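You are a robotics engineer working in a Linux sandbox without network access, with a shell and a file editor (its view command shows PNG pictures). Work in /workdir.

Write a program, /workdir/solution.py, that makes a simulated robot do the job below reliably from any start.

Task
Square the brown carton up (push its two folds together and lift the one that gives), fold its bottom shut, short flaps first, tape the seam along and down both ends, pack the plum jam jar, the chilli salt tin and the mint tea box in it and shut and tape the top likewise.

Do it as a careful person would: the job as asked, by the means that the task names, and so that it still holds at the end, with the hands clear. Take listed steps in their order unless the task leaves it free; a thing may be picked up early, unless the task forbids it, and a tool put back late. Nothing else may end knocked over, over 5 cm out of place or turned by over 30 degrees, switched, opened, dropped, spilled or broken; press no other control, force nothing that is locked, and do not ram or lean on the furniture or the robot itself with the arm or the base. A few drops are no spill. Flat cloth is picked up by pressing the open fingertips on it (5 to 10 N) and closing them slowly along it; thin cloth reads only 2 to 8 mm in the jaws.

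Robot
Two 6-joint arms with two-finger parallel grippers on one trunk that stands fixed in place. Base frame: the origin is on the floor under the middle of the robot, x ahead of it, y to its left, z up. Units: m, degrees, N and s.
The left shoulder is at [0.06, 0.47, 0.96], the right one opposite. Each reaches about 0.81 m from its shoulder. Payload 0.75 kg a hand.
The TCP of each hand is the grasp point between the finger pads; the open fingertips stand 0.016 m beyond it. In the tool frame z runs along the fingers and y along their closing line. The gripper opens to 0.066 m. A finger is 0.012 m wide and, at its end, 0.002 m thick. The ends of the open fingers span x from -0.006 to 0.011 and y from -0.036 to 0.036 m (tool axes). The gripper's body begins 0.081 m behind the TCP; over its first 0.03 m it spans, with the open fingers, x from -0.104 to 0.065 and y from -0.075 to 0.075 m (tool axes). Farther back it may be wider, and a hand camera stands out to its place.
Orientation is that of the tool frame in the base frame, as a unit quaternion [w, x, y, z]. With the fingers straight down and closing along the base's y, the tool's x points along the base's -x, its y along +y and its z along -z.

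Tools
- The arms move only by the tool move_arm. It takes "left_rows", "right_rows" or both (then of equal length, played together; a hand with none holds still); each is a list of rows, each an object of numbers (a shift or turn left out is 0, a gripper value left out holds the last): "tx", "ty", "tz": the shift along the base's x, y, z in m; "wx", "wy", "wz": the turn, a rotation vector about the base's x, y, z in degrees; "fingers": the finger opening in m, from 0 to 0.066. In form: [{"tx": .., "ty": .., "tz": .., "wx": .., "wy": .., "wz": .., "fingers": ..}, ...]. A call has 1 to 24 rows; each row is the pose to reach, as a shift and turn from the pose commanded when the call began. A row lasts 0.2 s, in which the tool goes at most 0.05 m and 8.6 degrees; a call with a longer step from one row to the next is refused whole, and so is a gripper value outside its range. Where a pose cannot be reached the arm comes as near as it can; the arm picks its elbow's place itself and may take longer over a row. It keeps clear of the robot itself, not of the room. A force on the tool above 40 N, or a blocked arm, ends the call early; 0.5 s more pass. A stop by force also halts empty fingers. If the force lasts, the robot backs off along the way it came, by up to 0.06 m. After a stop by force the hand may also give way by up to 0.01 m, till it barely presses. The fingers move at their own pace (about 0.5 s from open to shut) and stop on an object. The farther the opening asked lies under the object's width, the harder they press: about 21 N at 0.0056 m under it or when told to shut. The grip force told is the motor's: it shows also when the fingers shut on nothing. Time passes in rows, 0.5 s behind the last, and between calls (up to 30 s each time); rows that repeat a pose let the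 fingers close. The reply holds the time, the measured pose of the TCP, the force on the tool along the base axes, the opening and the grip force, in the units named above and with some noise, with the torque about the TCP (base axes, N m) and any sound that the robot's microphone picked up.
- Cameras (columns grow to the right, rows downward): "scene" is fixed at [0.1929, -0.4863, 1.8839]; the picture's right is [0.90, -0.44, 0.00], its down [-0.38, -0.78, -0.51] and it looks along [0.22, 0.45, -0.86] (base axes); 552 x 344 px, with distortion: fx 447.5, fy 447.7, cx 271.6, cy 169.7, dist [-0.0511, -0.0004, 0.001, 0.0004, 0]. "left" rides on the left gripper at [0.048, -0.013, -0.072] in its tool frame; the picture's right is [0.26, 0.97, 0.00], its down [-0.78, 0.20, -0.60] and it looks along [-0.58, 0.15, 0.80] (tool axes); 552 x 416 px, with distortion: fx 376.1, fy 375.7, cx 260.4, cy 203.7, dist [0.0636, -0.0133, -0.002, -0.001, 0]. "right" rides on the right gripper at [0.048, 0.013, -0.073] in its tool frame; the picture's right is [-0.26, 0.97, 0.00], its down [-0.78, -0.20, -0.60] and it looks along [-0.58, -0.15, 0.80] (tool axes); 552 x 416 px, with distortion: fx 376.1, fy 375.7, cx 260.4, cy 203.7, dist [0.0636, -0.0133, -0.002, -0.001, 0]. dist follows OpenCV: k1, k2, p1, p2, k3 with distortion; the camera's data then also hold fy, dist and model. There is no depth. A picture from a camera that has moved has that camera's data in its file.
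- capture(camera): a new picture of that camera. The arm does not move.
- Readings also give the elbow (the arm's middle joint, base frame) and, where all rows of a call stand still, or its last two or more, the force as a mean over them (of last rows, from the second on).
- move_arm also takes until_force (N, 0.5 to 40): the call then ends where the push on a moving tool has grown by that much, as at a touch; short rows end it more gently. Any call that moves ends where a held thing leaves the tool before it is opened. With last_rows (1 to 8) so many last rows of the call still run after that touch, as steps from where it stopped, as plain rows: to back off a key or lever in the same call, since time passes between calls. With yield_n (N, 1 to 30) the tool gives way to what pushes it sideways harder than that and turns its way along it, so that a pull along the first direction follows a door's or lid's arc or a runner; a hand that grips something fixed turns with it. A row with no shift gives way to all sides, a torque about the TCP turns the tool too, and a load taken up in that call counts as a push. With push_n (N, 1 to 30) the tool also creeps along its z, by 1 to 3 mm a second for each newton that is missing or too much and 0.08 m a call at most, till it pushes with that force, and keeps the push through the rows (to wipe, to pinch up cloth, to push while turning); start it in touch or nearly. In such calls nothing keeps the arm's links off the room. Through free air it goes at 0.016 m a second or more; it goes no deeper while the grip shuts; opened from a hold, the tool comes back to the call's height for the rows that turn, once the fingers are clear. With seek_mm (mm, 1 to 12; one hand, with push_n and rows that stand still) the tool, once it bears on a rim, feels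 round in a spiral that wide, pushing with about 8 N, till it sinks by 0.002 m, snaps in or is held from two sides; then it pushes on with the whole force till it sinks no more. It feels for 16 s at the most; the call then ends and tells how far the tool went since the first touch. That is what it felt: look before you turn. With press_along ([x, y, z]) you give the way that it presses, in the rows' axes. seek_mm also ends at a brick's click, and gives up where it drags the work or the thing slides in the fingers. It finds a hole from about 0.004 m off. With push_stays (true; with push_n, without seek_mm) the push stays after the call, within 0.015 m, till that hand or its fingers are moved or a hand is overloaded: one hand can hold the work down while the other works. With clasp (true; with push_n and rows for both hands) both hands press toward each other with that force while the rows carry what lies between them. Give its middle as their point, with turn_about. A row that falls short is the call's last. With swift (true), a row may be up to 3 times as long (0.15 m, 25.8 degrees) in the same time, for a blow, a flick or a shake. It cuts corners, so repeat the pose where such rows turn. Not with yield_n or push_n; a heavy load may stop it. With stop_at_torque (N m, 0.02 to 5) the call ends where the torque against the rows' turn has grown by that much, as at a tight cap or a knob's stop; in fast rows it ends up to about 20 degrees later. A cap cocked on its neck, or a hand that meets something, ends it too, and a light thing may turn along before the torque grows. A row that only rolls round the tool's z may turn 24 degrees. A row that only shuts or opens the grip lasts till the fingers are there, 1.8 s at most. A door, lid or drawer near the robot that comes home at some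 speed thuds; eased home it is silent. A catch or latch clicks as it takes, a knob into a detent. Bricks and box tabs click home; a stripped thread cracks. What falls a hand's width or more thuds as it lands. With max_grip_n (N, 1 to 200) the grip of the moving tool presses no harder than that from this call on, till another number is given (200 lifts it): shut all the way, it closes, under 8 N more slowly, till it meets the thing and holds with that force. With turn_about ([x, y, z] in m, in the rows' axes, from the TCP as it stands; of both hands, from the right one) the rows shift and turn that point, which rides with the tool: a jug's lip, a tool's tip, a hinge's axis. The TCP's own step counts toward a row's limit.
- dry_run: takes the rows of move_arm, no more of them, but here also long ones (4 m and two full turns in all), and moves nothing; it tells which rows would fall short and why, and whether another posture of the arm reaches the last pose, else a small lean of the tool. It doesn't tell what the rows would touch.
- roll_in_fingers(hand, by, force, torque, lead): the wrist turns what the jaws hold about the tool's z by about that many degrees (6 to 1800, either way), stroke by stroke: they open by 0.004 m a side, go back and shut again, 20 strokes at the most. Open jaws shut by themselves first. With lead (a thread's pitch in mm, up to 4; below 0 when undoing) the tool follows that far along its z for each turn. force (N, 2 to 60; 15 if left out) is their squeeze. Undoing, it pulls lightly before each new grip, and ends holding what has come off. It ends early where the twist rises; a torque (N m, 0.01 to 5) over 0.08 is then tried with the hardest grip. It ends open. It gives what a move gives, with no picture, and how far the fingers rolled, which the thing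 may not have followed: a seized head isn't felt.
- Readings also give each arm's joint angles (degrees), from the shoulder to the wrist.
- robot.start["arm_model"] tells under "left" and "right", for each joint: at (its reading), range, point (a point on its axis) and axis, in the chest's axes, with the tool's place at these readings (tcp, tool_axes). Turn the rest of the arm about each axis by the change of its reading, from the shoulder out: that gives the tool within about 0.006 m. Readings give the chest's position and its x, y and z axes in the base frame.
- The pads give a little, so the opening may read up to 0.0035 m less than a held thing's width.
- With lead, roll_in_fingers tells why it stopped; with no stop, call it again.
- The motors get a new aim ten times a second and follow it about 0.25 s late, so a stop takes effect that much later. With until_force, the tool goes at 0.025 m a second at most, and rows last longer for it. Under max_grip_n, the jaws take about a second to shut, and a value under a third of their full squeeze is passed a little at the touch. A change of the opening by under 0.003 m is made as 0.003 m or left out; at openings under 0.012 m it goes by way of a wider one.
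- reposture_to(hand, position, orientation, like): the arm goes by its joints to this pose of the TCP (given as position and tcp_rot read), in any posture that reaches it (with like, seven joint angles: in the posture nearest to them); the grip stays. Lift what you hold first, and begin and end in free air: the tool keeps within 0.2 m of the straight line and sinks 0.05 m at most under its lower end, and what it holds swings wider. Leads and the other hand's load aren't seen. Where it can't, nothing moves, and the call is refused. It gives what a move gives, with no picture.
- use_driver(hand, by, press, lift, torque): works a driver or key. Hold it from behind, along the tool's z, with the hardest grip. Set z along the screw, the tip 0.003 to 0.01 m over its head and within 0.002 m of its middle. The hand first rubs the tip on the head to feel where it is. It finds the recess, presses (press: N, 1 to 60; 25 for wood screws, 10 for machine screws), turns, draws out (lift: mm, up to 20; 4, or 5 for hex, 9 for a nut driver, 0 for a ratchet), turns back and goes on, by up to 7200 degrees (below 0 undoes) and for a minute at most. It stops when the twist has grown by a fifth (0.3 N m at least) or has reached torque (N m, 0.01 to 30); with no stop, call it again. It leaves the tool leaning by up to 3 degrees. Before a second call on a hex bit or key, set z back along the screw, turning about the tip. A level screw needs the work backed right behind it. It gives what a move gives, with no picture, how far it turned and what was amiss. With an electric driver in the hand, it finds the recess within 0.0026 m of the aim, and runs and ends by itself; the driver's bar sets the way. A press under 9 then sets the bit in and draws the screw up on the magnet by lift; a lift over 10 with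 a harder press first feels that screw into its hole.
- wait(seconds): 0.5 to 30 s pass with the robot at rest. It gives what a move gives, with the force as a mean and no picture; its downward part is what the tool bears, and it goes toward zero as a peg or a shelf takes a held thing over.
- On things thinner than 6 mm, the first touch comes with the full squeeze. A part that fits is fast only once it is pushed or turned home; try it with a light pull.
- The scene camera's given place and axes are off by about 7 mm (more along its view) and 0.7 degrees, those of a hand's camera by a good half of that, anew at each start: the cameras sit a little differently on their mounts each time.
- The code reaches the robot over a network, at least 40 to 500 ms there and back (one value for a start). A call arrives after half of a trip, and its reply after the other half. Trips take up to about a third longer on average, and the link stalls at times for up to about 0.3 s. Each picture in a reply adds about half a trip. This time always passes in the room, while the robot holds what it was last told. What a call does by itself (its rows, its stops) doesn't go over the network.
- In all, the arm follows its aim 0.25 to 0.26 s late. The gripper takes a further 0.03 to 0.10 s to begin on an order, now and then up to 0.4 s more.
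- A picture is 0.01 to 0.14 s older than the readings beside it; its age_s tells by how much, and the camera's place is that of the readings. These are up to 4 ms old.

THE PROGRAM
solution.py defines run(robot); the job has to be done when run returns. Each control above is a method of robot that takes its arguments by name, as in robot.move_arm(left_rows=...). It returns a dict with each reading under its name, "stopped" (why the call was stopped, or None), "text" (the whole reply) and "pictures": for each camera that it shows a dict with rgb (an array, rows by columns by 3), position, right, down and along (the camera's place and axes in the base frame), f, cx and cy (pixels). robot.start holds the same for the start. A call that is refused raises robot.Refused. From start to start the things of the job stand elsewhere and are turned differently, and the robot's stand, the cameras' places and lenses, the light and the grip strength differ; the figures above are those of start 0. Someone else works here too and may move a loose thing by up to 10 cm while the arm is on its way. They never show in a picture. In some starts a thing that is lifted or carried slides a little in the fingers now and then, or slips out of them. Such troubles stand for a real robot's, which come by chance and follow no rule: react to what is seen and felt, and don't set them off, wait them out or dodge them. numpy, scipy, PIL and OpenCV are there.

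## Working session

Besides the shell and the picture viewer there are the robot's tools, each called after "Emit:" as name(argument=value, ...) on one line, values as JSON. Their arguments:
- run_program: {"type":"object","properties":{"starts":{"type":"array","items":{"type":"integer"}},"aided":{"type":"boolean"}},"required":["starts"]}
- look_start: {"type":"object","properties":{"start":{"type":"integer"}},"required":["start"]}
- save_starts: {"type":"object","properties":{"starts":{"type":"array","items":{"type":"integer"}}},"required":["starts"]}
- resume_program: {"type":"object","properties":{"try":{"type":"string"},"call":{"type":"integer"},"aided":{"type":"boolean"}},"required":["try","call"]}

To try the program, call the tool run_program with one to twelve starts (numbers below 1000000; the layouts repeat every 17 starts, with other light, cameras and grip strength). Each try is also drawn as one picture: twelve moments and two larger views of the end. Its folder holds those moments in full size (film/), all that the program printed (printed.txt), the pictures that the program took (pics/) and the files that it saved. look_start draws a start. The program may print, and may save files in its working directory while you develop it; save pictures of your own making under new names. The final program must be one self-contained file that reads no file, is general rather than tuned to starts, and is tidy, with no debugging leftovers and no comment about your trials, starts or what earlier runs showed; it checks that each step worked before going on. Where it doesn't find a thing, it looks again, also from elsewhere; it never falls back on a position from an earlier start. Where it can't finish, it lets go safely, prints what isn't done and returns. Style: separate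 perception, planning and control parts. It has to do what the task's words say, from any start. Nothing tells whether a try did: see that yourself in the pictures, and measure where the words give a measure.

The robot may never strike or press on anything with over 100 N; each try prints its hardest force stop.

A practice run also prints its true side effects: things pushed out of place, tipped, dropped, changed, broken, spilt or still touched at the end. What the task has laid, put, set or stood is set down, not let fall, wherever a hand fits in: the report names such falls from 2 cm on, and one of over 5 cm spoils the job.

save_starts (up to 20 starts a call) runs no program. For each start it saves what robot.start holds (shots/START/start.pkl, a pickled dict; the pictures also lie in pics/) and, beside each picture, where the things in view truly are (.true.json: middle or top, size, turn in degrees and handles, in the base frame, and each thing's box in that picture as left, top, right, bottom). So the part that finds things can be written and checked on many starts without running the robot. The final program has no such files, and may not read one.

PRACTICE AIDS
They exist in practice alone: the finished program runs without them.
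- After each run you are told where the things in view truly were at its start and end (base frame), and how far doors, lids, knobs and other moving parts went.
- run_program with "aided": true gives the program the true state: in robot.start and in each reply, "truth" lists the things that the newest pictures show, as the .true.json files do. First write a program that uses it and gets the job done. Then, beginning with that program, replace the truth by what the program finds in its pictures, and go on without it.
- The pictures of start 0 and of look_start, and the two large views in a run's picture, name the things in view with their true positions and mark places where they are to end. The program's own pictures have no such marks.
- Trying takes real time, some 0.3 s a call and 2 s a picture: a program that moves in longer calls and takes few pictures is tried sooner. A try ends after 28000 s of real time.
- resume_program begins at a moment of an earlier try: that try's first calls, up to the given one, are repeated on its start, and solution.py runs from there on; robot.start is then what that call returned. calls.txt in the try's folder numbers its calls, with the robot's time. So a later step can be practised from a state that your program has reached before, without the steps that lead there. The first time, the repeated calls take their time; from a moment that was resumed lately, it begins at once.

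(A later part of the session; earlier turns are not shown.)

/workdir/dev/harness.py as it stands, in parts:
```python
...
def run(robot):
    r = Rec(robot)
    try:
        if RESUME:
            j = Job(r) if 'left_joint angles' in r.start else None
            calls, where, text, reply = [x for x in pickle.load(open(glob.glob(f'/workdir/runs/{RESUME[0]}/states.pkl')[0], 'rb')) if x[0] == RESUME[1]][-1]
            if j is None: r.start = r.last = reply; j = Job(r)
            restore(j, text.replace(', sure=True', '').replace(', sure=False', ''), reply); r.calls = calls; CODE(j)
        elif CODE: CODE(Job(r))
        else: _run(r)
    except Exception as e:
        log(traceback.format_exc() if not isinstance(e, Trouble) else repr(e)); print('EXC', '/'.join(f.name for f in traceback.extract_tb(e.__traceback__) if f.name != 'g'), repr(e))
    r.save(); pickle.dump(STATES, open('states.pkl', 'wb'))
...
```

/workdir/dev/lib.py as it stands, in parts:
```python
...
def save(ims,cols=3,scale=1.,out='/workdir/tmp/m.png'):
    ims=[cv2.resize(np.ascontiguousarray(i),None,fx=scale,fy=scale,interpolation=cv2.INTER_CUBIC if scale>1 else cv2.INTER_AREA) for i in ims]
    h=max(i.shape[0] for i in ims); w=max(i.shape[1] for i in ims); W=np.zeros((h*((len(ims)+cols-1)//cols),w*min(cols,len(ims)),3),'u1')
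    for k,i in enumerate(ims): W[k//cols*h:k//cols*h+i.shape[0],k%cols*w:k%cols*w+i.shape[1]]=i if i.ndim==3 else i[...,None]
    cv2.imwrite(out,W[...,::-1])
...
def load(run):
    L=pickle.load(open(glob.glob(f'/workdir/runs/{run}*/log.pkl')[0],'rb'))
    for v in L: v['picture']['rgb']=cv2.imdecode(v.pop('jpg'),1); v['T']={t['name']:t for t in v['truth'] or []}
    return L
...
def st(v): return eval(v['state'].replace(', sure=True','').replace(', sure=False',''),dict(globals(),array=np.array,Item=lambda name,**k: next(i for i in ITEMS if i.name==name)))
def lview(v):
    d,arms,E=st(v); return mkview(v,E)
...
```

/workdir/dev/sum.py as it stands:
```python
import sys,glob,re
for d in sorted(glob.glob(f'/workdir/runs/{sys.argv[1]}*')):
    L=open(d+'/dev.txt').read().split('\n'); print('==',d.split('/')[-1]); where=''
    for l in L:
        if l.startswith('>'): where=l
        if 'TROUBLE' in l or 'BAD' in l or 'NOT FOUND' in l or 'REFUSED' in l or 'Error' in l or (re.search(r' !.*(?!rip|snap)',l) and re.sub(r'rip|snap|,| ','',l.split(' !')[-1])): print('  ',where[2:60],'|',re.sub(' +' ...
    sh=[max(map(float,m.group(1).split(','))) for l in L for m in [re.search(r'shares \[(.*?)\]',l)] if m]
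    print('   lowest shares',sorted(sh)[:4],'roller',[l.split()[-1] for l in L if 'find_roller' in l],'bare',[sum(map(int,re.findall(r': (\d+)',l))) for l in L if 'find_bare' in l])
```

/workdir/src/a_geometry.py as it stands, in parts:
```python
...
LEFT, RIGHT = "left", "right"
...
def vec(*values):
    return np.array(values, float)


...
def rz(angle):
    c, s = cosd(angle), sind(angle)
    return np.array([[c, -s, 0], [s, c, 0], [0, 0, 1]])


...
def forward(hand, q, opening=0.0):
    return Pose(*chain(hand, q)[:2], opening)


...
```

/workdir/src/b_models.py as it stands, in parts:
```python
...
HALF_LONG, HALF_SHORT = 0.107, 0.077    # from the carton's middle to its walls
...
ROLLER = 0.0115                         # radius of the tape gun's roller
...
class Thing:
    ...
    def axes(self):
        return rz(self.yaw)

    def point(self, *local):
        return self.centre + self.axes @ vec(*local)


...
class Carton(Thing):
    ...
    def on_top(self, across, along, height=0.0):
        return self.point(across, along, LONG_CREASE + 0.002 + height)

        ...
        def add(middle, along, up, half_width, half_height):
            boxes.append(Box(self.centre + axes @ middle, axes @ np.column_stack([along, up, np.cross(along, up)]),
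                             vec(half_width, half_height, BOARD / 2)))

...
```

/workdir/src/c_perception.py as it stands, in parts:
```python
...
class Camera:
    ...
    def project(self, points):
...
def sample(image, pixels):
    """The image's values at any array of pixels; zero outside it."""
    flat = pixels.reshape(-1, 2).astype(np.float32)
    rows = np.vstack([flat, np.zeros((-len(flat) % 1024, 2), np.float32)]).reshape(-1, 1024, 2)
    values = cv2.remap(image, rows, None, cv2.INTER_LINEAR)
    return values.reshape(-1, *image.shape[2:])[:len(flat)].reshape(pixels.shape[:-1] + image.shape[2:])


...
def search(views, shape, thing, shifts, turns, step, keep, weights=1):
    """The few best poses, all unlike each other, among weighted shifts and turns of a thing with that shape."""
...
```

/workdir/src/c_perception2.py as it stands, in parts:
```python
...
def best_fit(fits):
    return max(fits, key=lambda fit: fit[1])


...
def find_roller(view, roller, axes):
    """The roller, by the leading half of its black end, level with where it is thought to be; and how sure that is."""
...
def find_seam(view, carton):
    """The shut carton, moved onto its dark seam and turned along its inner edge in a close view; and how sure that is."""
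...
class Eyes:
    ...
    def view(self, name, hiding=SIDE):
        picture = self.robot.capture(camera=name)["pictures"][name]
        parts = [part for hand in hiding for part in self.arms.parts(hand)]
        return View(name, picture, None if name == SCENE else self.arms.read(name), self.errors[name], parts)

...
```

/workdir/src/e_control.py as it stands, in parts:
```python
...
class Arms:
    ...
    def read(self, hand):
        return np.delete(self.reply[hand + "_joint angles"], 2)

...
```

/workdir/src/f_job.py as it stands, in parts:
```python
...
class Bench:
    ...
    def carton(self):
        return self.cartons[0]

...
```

```bash
cd /workdir; python dev/sum.py 077; for n in 15 0; do sed -n '/fold_short_bottom pic/,/TROUBLE/p' runs/077_start$n/dev.txt | grep -v "^>\|settle\|take_gun\|travel" | cut -c1-175 | sed 's/  */ /g' | tail -n 29; echo; done
```

```text
== 077_start0
   179 t=294 close_bottom/close/aim_roller/see_roller pic 66 | TROUBLE aim_roller the roller is not to be seen by the seam
   296 t=481 close_bottom/close/check_tape/see_shut pic 83 | IndexError: index 388 is out of bounds for axis 0 with size 388
   lowest shares [0.73, 0.75, 0.75, 0.77] roller ['0.80', '0.91', '0.71', '0.94', '0.93'] bare []
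== 077_start1
   199 t=348 close_bottom/close/aim_roller/see_roller pic 70 | TROUBLE aim_roller the roller is not to be seen by the seam
   lowest shares [0.56, 0.59, 0.68, 0.7] roller ['0.89', '0.94', '0.57', '0.92', '0.94', '0.80', '0.91'] bare [0, 0]
== 077_start15
   209 t=317 close_bottom/close/aim_roller/see_roller pic 76 | TROUBLE aim_roller the roller is not to be seen by the seam
   275 t=401 close_bottom/close/aim_roller/see_roller pic 91 | TROUBLE aim_roller the roller is not to be seen by the seam
   341 t=487 close_bottom/close/aim_roller/see_roller pic 106 | TROUBLE aim_roller the roller is not to be seen by the seam
   lowest shares [0.66, 0.7, 0.7, 0.72] roller ['0.91', '0.93', '0.88', '0.90', '0.92', '0.92', '0.86', '0.91', '0.57'] bare []
== 077_start2
   178 t=297 close_bottom/close/aim_roller/see_roller pic 66 | TROUBLE aim_roller the roller is not to be seen by the seam
   lowest shares [0.67, 0.67, 0.71, 0.71] roller ['0.93', '0.94', '0.57', '0.80', '0.89', '0.79', '0.93'] bare [0, 0]
== 077_start4
   198 t=312 close_bottom/close/aim_roller/see_roller pic 70 | TROUBLE aim_roller the roller is not to be seen by the seam
   379 t=583 pack pic 109 |  388 pack shift n6 R lack[0 0 0] F[1 0 0] w12 | [382 16 790] -39.9 upr -1 [? -22 ? -25] !stopped in row 6 (right hand): the held thing left the tool; the commanded pose is now the measured one
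   379 t=583 pack pic 109 | TROUBLE pack a move was cut short: stopped in row 6 (right hand): the held thing left the tool; the commanded pose is now the measured one
   392 t=600 pack pic 112 | KeyError: Item(name='plum jam jar', half=0.0243, height=0.062, square=False, grip=15.0, tint=(-0.04, 0.18))
   lowest shares [0.65, 0.68, 0.68, 0.68] roller ['0.89', '0.78', '0.40', '0.89', '0.94'] bare [0]
== 077_start7
   lowest shares [0.67, 0.68, 0.69, 0.7] roller ['0.79', '0.74', '0.70', '0.90'] bare [0, 0]
 171 shut_bottom follow n2 L lack[2 -2 6] F[-7 7 2] w0 R lack[-5 4 -2] F[-1 -8 0] w0 | [384 36 864] -51.5 bot 3 [93 91 16 12] 
 172 shut_bottom follow n2 L lack[3 -3 7] F[-8 6 4] w0 R lack[-6 4 -3] F[0 -8 1] w0 | [384 36 864] -51.5 bot 3 [93 91 33 14] 
 173 shut_bottom follow n2 L lack[4 -1 6] F[-7 4 4] w0 R lack[-5 4 -2] F[-0 -8 1] w0 | [384 36 864] -51.5 bot 3 [93 91 53 14] 
 174 shut_bottom follow n2 L lack[5 -1 6] F[-5 5 7] w0 R lack[-6 5 -2] F[6 0 0] w0 | [384 36 864] -51.5 bot 3 [93 91 77 12] 
 175 shut_bottom follow n2 L lack[2 2 -1] F[-2 -2 18] w0 R lack[-3 3 1] F[4 2 0] w0 | [384 36 864] -51.5 bot 3 [93 91 90 4] 
 176 fold_outer move n1 R lack[0 -2 1] F[4 3 0] w0 | [384 36 864] -51.3 bot 3 [93 91 90 1] 
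 177 fold_outer move n4 R lack[-9 9 2] F[3 -6 1] w0 | [384 36 864] -51.3 bot 3 [93 91 90 14] 
 178 fold_outer move n2 R lack[-11 9 3] F[0 -7 -0] w0 | [384 36 864] -51.3 bot 3 [93 91 90 28] 
 179 fold_outer move n2 R lack[-12 8 2] F[6 -2 4] w0 | [384 36 864] -51.5 bot 3 [93 91 90 44] 
 180 fold_outer move n2 R lack[-10 5 5] F[6 1 5] w0 | [384 36 864] -51.5 bot 3 [93 91 90 68] 
 181 fold_outer move n6 R lack[5 -2 8] F[-2 -3 3] w0 | [384 36 864] -51.5 bot 3 [93 91 90 77] 
 182 fold_outer move n3 R lack[8 -3 1] F[-1 0 15] w0 | [384 36 864] -51.5 bot 3 [93 91 90 86] 
 183 fold_outer shift n5 L lack[2 -1 1] F[-0 -0 -1] w0 | [382 38 864] -51.5 bot 3 [93 91 90 86] 
 184 fold_outer shift n3 L lack[1 -1 1] F[2 -3 1] w0 
 185 press_bar move n2 R lack[8 -4 1] F[-1 -0 19] w0 
 = carton pics 70.. shares [0.81] cpu 0.4 found [383 40 864] -51.6 bot 2 [90 90 90 90] true [382 38 864] -51.5 bot 3 [93 91 90 86] 
 = tape gun pics 72.. shares [0.81] cpu 0.2 found [563 419 769] 7.7 true [564 417 769] 8.0 
 203 aim_roller roll n3 L lack[-1 1 1] w21.8 roller [-50 -68 23] TRUE [-58 -66 22] lean -0 tilt 89 t6 -0.08 push[0 0 0] 
 204 aim_roller roll n3 L lack[1 0 -1] w21.8 roller [-49 -68 12] TRUE [-60 -67 11] lean 1 tilt 89 t6 -0.18 push[0 0 -6] 
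 205 aim_roller roll n1 L lack[3 2 -0] w21.8 roller [-50 -68 12] TRUE [-60 -66 11] lean 1 tilt 89 t6 -0.07 push[0 0 -6] 
 = find_roller [-3 11 0] 0.91
 = find_seam -0.1 0.5 0.31
 207 aim_roller roll n3 L lack[2 2 -0] w21.8 roller [-59 -60 11] TRUE [-69 -57 11] lean 1 tilt 89 t6 -0.06 push[0 0 -6] | [382 38 864] -51.0 bot 3 [93 91 90 87] 
 = find_roller [-3 11 0] 0.93
 = find_seam -1.6 -2.0 0.30
 209 aim_roller roll n3 L lack[2 1 -0] w21.8 roller [-46 -53 12] TRUE [-56 -50 11] lean 0 tilt 89 t6 -0.11 push[0 0 -6] | [382 38 864] -51.0 bot 2 [93 91 90 87] 
 = find_roller [-7 12 0] 0.88
 = find_seam -1.7 -2.5 0.29
TROUBLE aim_roller the roller is not to be seen by the seam

 142 shut_bottom follow n2 L lack[-1 -3 4] F[-6 7 2] w0 R lack[-3 5 -3] F[-1 -7 0] w0 | [387 44 864] -54.2 bot 1 [93 93 20 12] 
 143 shut_bottom follow n2 L lack[-1 -2 2] F[-5 5 4] w0 R lack[-4 5 -3] F[-1 -8 -0] w0 | [387 45 864] -53.9 bot 1 [93 93 37 13] 
 144 shut_bottom follow n2 L lack[0 -0 4] F[-4 5 5] w0 R lack[-3 4 -3] F[-2 -7 1] w0 | [386 46 864] -53.9 bot 1 [93 93 56 12] 
 145 shut_bottom follow n2 L lack[2 0 5] F[-4 4 6] w0 R lack[-4 3 -1] F[8 1 2] w0 | [385 47 864] -53.9 bot 1 [93 93 78 10] 
 146 shut_bottom follow n2 L lack[-0 3 -0] F[0 0 16] w0 R lack[-1 1 2] F[3 2 0] w0 | [386 47 864] -53.8 bot 1 [93 93 90 2] 
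 147 fold_outer move n1 R lack[-1 -1 -2] F[6 5 -0] w0 | [386 46 864] -54.0 bot 1 [93 93 90 1] 
 148 fold_outer move n4 R lack[-5 6 -1] F[0 -6 0] w0 | [386 46 864] -54.0 bot 1 [93 93 90 12] 
 149 fold_outer move n2 R lack[-8 8 0] F[0 -6 2] w0 | [385 47 864] -53.9 bot 1 [93 93 90 24] 
 150 fold_outer move n2 R lack[-9 7 -3] F[6 -2 6] w0 | [385 47 864] -53.9 bot 1 [93 93 90 39] 
 151 fold_outer move n2 R lack[-6 4 1] F[5 1 7] w0 | [385 47 864] -53.9 bot 1 [93 93 90 65] 
 152 fold_outer move n6 R lack[8 -1 6] F[-4 -5 3] w0 | [385 47 864] -53.9 bot 1 [93 93 90 77] 
 153 fold_outer move n3 R lack[9 -3 2] F[0 2 14] w0 | [385 47 864] -53.9 bot 1 [95 93 91 86] 
 154 fold_outer shift n5 L lack[2 1 -1] F[0 -0 -2] w0 | [385 48 864] -53.9 bot 1 [95 93 90 87] 
 155 fold_outer shift n3 L lack[-0 -1 -3] F[1 -2 -0] w0 
 156 press_bar move n2 R lack[9 -3 2] F[-1 1 18] w0 | [385 48 864] -54.2 bot 1 [95 93 90 87] 
 = carton pics 60.. shares [0.82] cpu 0.4 found [380 46 864] -54.2 bot 1 [90 90 90 90] true [385 48 864] -54.2 bot 1 [95 93 90 87] 
 = tape gun pics 62.. shares [0.87] cpu 0.2 found [642 348 769] -0.3 true [648 350 769] 0.0 
 173 aim_roller roll n3 L lack[-1 0 3] w21.8 roller [-50 -68 22] TRUE [-40 -68 18] lean 0 tilt 93 t6 -0.08 push[0 0 0] 
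 174 aim_roller roll n3 L lack[3 2 -3] w21.8 roller [-48 -70 14] TRUE [-42 -69 11] lean 0 tilt 93 t6 -0.13 push[0 0 -6] 
 175 aim_roller roll n1 L lack[2 1 -0] w21.8 roller [-51 -66 12] TRUE [-45 -66 12] lean 0 tilt 92 t6 -0.11 push[0 0 -6] 
 = find_roller [7 -4 0] 0.80
 = find_seam -0.9 -4.0 0.39
 177 aim_roller roll n3 L lack[2 1 1] w21.8 roller [-60 -58 11] TRUE [-53 -56 11] lean -0 tilt 93 t6 -0.08 push[0 0 -6] | [387 47 864] -54.0 bot 1 [95 93 90 87] 
 = find_roller [8 -4 0] 0.91
 = find_seam 1.0 -1.0 0.49
 179 aim_roller roll n3 L lack[4 2 0] w21.8 roller [-45 -54 11] TRUE [-48 -53 11] lean -0 tilt 89 t6 -0.11 push[0 0 -6] | [387 47 864] -54.0 bot 1 [95 93 91 87] 
 = find_roller [-2 6 0] 0.71
 = find_seam 2.0 0.5 0.36
TROUBLE aim_roller the roller is not to be seen by the seam
```

```bash
cd /workdir; cat > tmp/t1.py <<'EOF'
exec(open('/workdir/dev/lib.py').read())
ims=[]
for r in ('077_start15','077_start0','077_start4'):
    L=load(r); idx=[i for i,v in enumerate(L) if 'aim_roller' in v['where']][:4]
    for i in (idx[0],idx[-1]): ims.append(L[i]['picture']['rgb'][::-1,::-1])
save(ims[0::2]+ims[1::2],3,.9)
EOF
python tmp/t1.py; sed -n '/pack pic 109/,$p' runs/077_start4/dev.txt | cut -c1-200 | head -24
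```

```text
> 379 t=583 pack pic 109
  = plum jam jar pics 109.. shares [0.96] cpu 0.1 found [549 -265 806] 0.2 true [550 -265 806] 13.0 
   381 approach travel n16 R lack[2 0 0] F[-3 -2 1] w66  | [383 16 790] -40.0 upr -1 [? -22 ? -25] 
  = plum jam jar pics 110.. shares [0.81] cpu 0.3 found [553 -263 806] 0.3 true [550 -265 806] 13.0 
   384 pack move n1 R lack[3 -3 0] F[-4 -1 1] w66   
   385 pack settle n1 R lack[-1 0 0] F[-4 -2 2] w66   
   386 pack move n3 R lack[-2 0 -2] F[0 0 1] w66   
   387 pack grip n1 R lack[-2 1 -1] F[-2 -1 5] w52   
   388 pack shift n6 R lack[0 0 0] F[1 0 0] w12  | [382 16 790] -39.9 upr -1 [? -22 ? -25] !stopped in row 6 (right hand): the held thing left the tool; the commanded pose is now the measured one
TROUBLE pack a move was cut short: stopped in row 6 (right hand): the held thing left the tool; the commanded pose is now the measured one
> 388 t=595 let_go pic 112
   389 let_go shift n1 L lack[-0 -1 0] F[-1 1 -2] w0 R lack[2 1 10] F[1 1 -2] w0   
   390 let_go shift n7 R lack[5 0 12] F[-0 0 -1] w0  | [382 16 790] -39.9 upr -1 [-24 -22 ? -25] 
> 392 t=600 pack pic 112
Traceback (most recent call last):
  File "solution.py", line 2257, in run
    else: _run(r)
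          ~~~~^^^
  File "solution.py", line 2110, in run
    while steps and job.attempt(*steps[0]):
                    ~~~~~~~~~~~^^^^^^^^^^^
  File "solution.py", line 2096, in attempt
    step()
    ~~~~^^
```

View /workdir/tmp/m.png

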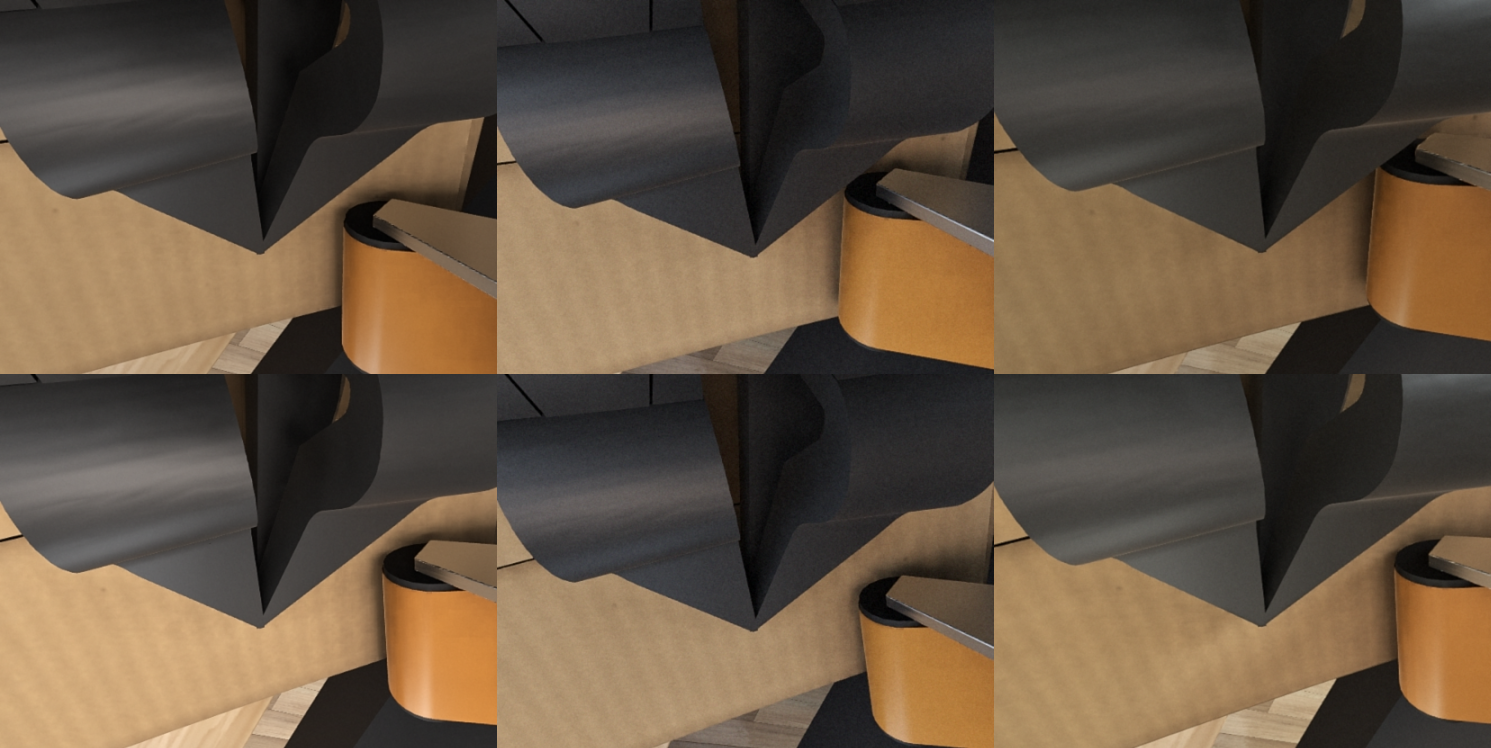

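```bash
cd /workdir; cat > tmp/t1.py <<'EOF'
exec(open('/workdir/dev/lib.py').read())
import re
def fs(view, carton, we, ws, slack):
    def lines(turn, across, width):
        line = np.outer(np.arange(-0.09, 0.09, 0.004), rz(turn) @ Y) + vec(across, -0.02, 0)
        points = carton.on_top(0, 0) + (line + np.add.outer(shifts, (-width, 0, width))[..., None, None] * X) @ carton.axes.T
        pixels = view.camera.project(points)
        return np.moveaxis(sample(view.log, pixels), 1, 0), sample(view.free, pixels).min(1) > 0.99
    shifts, fits = np.arange(-0.02, 0.02, 0.0003), []
    for turn in np.arange(-6, 6.1, 0.5):
        (before, on, after), _ = lines(turn, 0, 0.0012)
        seam = np.clip((np.minimum(before, after) - on).mean(-1) / 0.3, 0, 1).sum(1)
        (before, _, after), seen = lines(turn, -HALF_SHORT - 0.0015, 0.0008)
        edge = (np.clip(np.linalg.norm(after - before, axis=-1) / 0.25, 0, 1) * seen).sum(1)
        scores = ws*seam + we * (maximum_filter1d(edge, slack)+.2*edge)
        k=scores.argmax()
        middle = carton.point(*vec(shifts[k], -0.02, 0) + rz(turn) @ Y * 0.02)
        fits.append((replace(carton, centre=middle, yaw=carton.yaw + turn), scores.max(), seam[k], maximum_filter1d(edge, slack)[k]))
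    return best_fit(fits)
for d in sorted(glob.glob('/workdir/runs/07[67]*')):
    L=load(d.split('/')[-1]); txt=open(d+'/dev.txt').read().split('\n')
    for i,v in enumerate(L):
        if 'see_roller' not in v['where']: continue
        k=next(n for n,l in enumerate(txt) if l.endswith(f'see_roller pic {i}')); l=next(l for l in txt[k::-1] if 'TRUE' in l)
        m=np.array(re.search(r'roller \[(.*?)\]',l).group(1).split(),float)/1000; T=np.array(re.search(r'TRUE \[(.*?)\]',l).group(1).split(),float)
        w=lview(v); D,arms,E=st(v); c=D['cartons'][0]; q=np.delete(v['reply']['left_joint angles'],2)+E[LEFT][6:12]
        ro,sh=find_roller(w,c.on_top(m[0],m[1],ROLLER),forward(LEFT,q).R@D['hold'].axes)
        out=[]
        for a in ((1,0,1),(.5,1,27)):
            s=fs(w,c,*a); out.append(f'{1000*(ro-s[0].centre)@s[0].axes[:,0]-T[0]:5.1f} yaw {s[0].yaw-c.yaw:4.1f} s{s[2]:.0f} e{s[3]:.0f}')
        o=find_seam(w,c)[0]
        print(d[-7:],i,v['where'].split('/')[2][:4],f'{sh:.2f} T {T[0]:.0f} |',' | '.join(out),f'| old {1000*(ro-o.centre)@o.axes[:,0]-T[0]:5.1f}')
EOF
python tmp/t1.py
```

```text
_start9 64 aim_ 0.93 T -44 |  -5.0 yaw -6.0 s0 e9 |  -1.1 yaw -1.0 s25 e4 | old  -1.1
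_start9 65 tape 0.87 T -2 | -18.4 yaw  2.5 s0 e2 |  -1.2 yaw -1.0 s27 e1 | old  -1.2
_start9 118 aim_ 0.95 T -55 |  -4.9 yaw -0.5 s0 e23 |  -2.6 yaw  0.0 s2 e23 | old  -2.6
_start9 119 tape 0.93 T 2 | -26.4 yaw  5.5 s0 e2 |  -1.6 yaw -1.0 s23 e0 | old  -1.9
_start0 64 aim_ 0.81 T -45 |  -3.8 yaw  0.0 s1 e21 |  -3.8 yaw  0.0 s1 e21 | old   7.1
_start0 65 aim_ 0.90 T -53 |  -3.3 yaw -0.5 s0 e20 |  -4.8 yaw  0.5 s1 e20 | old   1.2
_start0 66 aim_ 0.73 T -48 |  -7.7 yaw  0.5 s0 e20 |  -7.7 yaw  0.5 s0 e20 | old  -4.4
_start0 79 aim_ 0.94 T -63 |  -4.5 yaw  0.5 s0 e23 |   1.0 yaw -1.0 s3 e23 | old   4.5
_start0 80 tape 0.93 T 2 | -17.7 yaw  1.0 s0 e1 |  -1.2 yaw  0.0 s22 e0 | old  -1.2Traceback (most recent call last):
  File "/workdir/tmp/t1.py", line 24, in <module>
    k=next(n for n,l in enumerate(txt) if l.endswith(f'see_roller pic {i}')); l=next(l for l in txt[k::-1] if 'TRUE' in l)
StopIteration
```

```bash
cd /workdir; python - <<'EOF'
s=open('/workdir/tmp/t1.py').read()
s=s.replace("    for i,v in enumerate(L):\n","    ks=[n for n,l in enumerate(txt) if '= find_roller' in l]\n    for i,v in enumerate(L):\n")
s=s.replace("k=next(n for n,l in enumerate(txt) if l.endswith(f'see_roller pic {i}'));","k=ks.pop(0);")
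s=s.replace("if 'see_roller' not in v['where']: continue","if 'see_roller' not in v['where']: continue\n        if 'tape_seam' in v['where']: ks.pop(0); continue")
s=s.replace("l=next(l for l in txt[k::-1] if 'TRUE' in l)","l=next((l for l in txt[k:k-4:-1] if 'TRUE' in l),None)\n        if l is None: continue")
open('/workdir/tmp/t1.py','w').write(s)
EOF
python tmp/t1.py | tail -n +7
```

```text
_start1 74 aim_ 0.91 T -54 |  -8.1 yaw -0.5 s0 e23 |  -8.1 yaw -0.5 s0 e23 | old  -6.2
_start1 75 aim_ 0.94 T -63 |  -7.7 yaw -0.5 s0 e22 |  -7.1 yaw -1.0 s0 e22 | old  -1.7
_start1 76 aim_ 0.87 T -49 | -12.6 yaw -0.5 s0 e20 | -12.0 yaw -1.0 s0 e20 | old  -6.1
_start1 89 aim_ 0.89 T -56 |  -5.5 yaw -0.5 s0 e23 |  -4.9 yaw -0.5 s0 e23 | old   2.8
_start1 90 aim_ 0.21 T -4 | -11.6 yaw -0.5 s0 e23 | -11.6 yaw -0.5 s0 e23 | old  -5.2
_start1 91 aim_ 0.91 T -42 | -16.3 yaw -1.5 s0 e21 | -16.6 yaw -1.5 s0 e21 | old -12.7
_start1 104 aim_ 0.13 T -6 | -11.6 yaw -1.0 s0 e24 | -11.3 yaw -1.0 s0 e24 | old  -9.2Traceback (most recent call last):
  File "/workdir/tmp/t1.py", line 26, in <module>
    k=ks.pop(0); l=next((l for l in txt[k:k-4:-1] if 'TRUE' in l),None)
IndexError: pop from empty list
```

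```bash
cd /workdir; sed -i "s#glob.glob(f'/workdir/runs/{run}\*/log.pkl')\[0\]#sorted(glob.glob(f'/workdir/runs/{run}*/log.pkl'),key=len)[0]#" dev/lib.py; python tmp/t1.py | tail -n +7
```

```text
_start1 68 aim_ 0.90 T -54 |  -3.4 yaw  0.0 s0 e26 |  -3.4 yaw  0.0 s0 e26 | old   1.1
_start1 69 aim_ 0.93 T -63 |  -1.7 yaw -0.5 s0 e26 |  -1.7 yaw -0.5 s0 e26 | old   1.6
_start1 70 aim_ 0.57 T -49 |  -9.1 yaw  0.5 s0 e23 |  -8.2 yaw  0.5 s0 e23 | old  -4.0
_start1 83 aim_ 0.92 T -56 |  -2.1 yaw -0.5 s0 e26 |   1.6 yaw -1.0 s3 e26 | old   0.6
_start1 137 aim_ 0.85 T -42 |  -8.4 yaw  0.5 s0 e26 |  -4.8 yaw  0.5 s2 e26 | old  -2.1
start15 74 aim_ 0.91 T -60 |  -2.3 yaw -0.5 s0 e23 |  -2.3 yaw -0.5 s0 e23 | old  -0.3
start15 75 aim_ 0.93 T -69 |  -2.3 yaw -0.5 s0 e22 |  -1.7 yaw -1.0 s0 e22 | old   3.8
start15 76 aim_ 0.87 T -56 |  -5.7 yaw -0.5 s0 e20 |  -5.1 yaw -1.0 s0 e20 | old   0.8
start15 89 aim_ 0.89 T -58 |  -3.6 yaw -0.5 s0 e23 |  -3.0 yaw -0.5 s0 e23 | old   4.7
start15 90 aim_ 0.92 T -66 |  -2.8 yaw -0.5 s0 e23 |  -2.8 yaw -0.5 s0 e23 | old   3.6
start15 91 aim_ 0.90 T -53 |  -5.4 yaw -1.5 s0 e21 |  -5.7 yaw -1.5 s0 e21 | old  -1.8
start15 104 aim_ 0.85 T -50 |  -3.2 yaw -1.0 s0 e24 |  -2.9 yaw -1.0 s0 e24 | old  -0.6
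start15 105 aim_ 0.92 T -58 |  -3.3 yaw -1.0 s0 e24 |  -3.3 yaw -1.0 s0 e24 | old   0.3
start15 106 aim_ 0.57 T -49 |  -8.2 yaw -1.5 s0 e21 |  -9.2 yaw -0.5 s0 e21 | old  -5.6
_start2 64 aim_ 0.93 T -58 |  -2.0 yaw  0.5 s0 e26 |  -2.0 yaw  0.5 s0 e26 | old   2.0
_start2 65 aim_ 0.94 T -66 |  -1.5 yaw -0.5 s0 e25 |  -1.5 yaw -0.5 s0 e25 | old   3.1
_start2 66 aim_ 0.55 T -51 |  -7.0 yaw -0.5 s0 e24 |  -7.0 yaw -0.5 s0 e24 | old  -2.4
_start2 79 aim_ 0.80 T -46 |  -4.6 yaw -0.5 s0 e26 |  -2.0 yaw  0.5 s4 e26 | old  -2.0
_start2 135 aim_ 0.81 T -46 |  -4.2 yaw -0.5 s0 e27 |  -0.1 yaw  0.0 s3 e27 | old  -0.1
_start4 68 aim_ 0.92 T -41 |  -6.3 yaw -0.5 s0 e23 |  -6.9 yaw -0.5 s0 e23 | old  -0.7
_start4 69 aim_ 0.73 T -48 |  -5.7 yaw -0.5 s0 e21 |  -5.0 yaw -1.5 s0 e21 | old  -2.1
_start4 70 aim_ 0.40 T -36 | -16.8 yaw -1.5 s0 e20 | -16.3 yaw -1.0 s1 e20 | old -13.2
_start4 83 aim_ 0.89 T -57 |  -2.8 yaw -1.5 s0 e25 |  -1.1 yaw  0.5 s3 e24 | old  -1.1
_start7 70 aim_ 0.80 T -51 |  -5.0 yaw -1.0 s0 e21 |  -5.4 yaw  1.0 s2 e20 | old  -0.0
_start7 126 aim_ 0.72 T -44 |  -7.6 yaw -1.0 s0 e24 |  -3.7 yaw -1.0 s2 e24 | old   0.4
```

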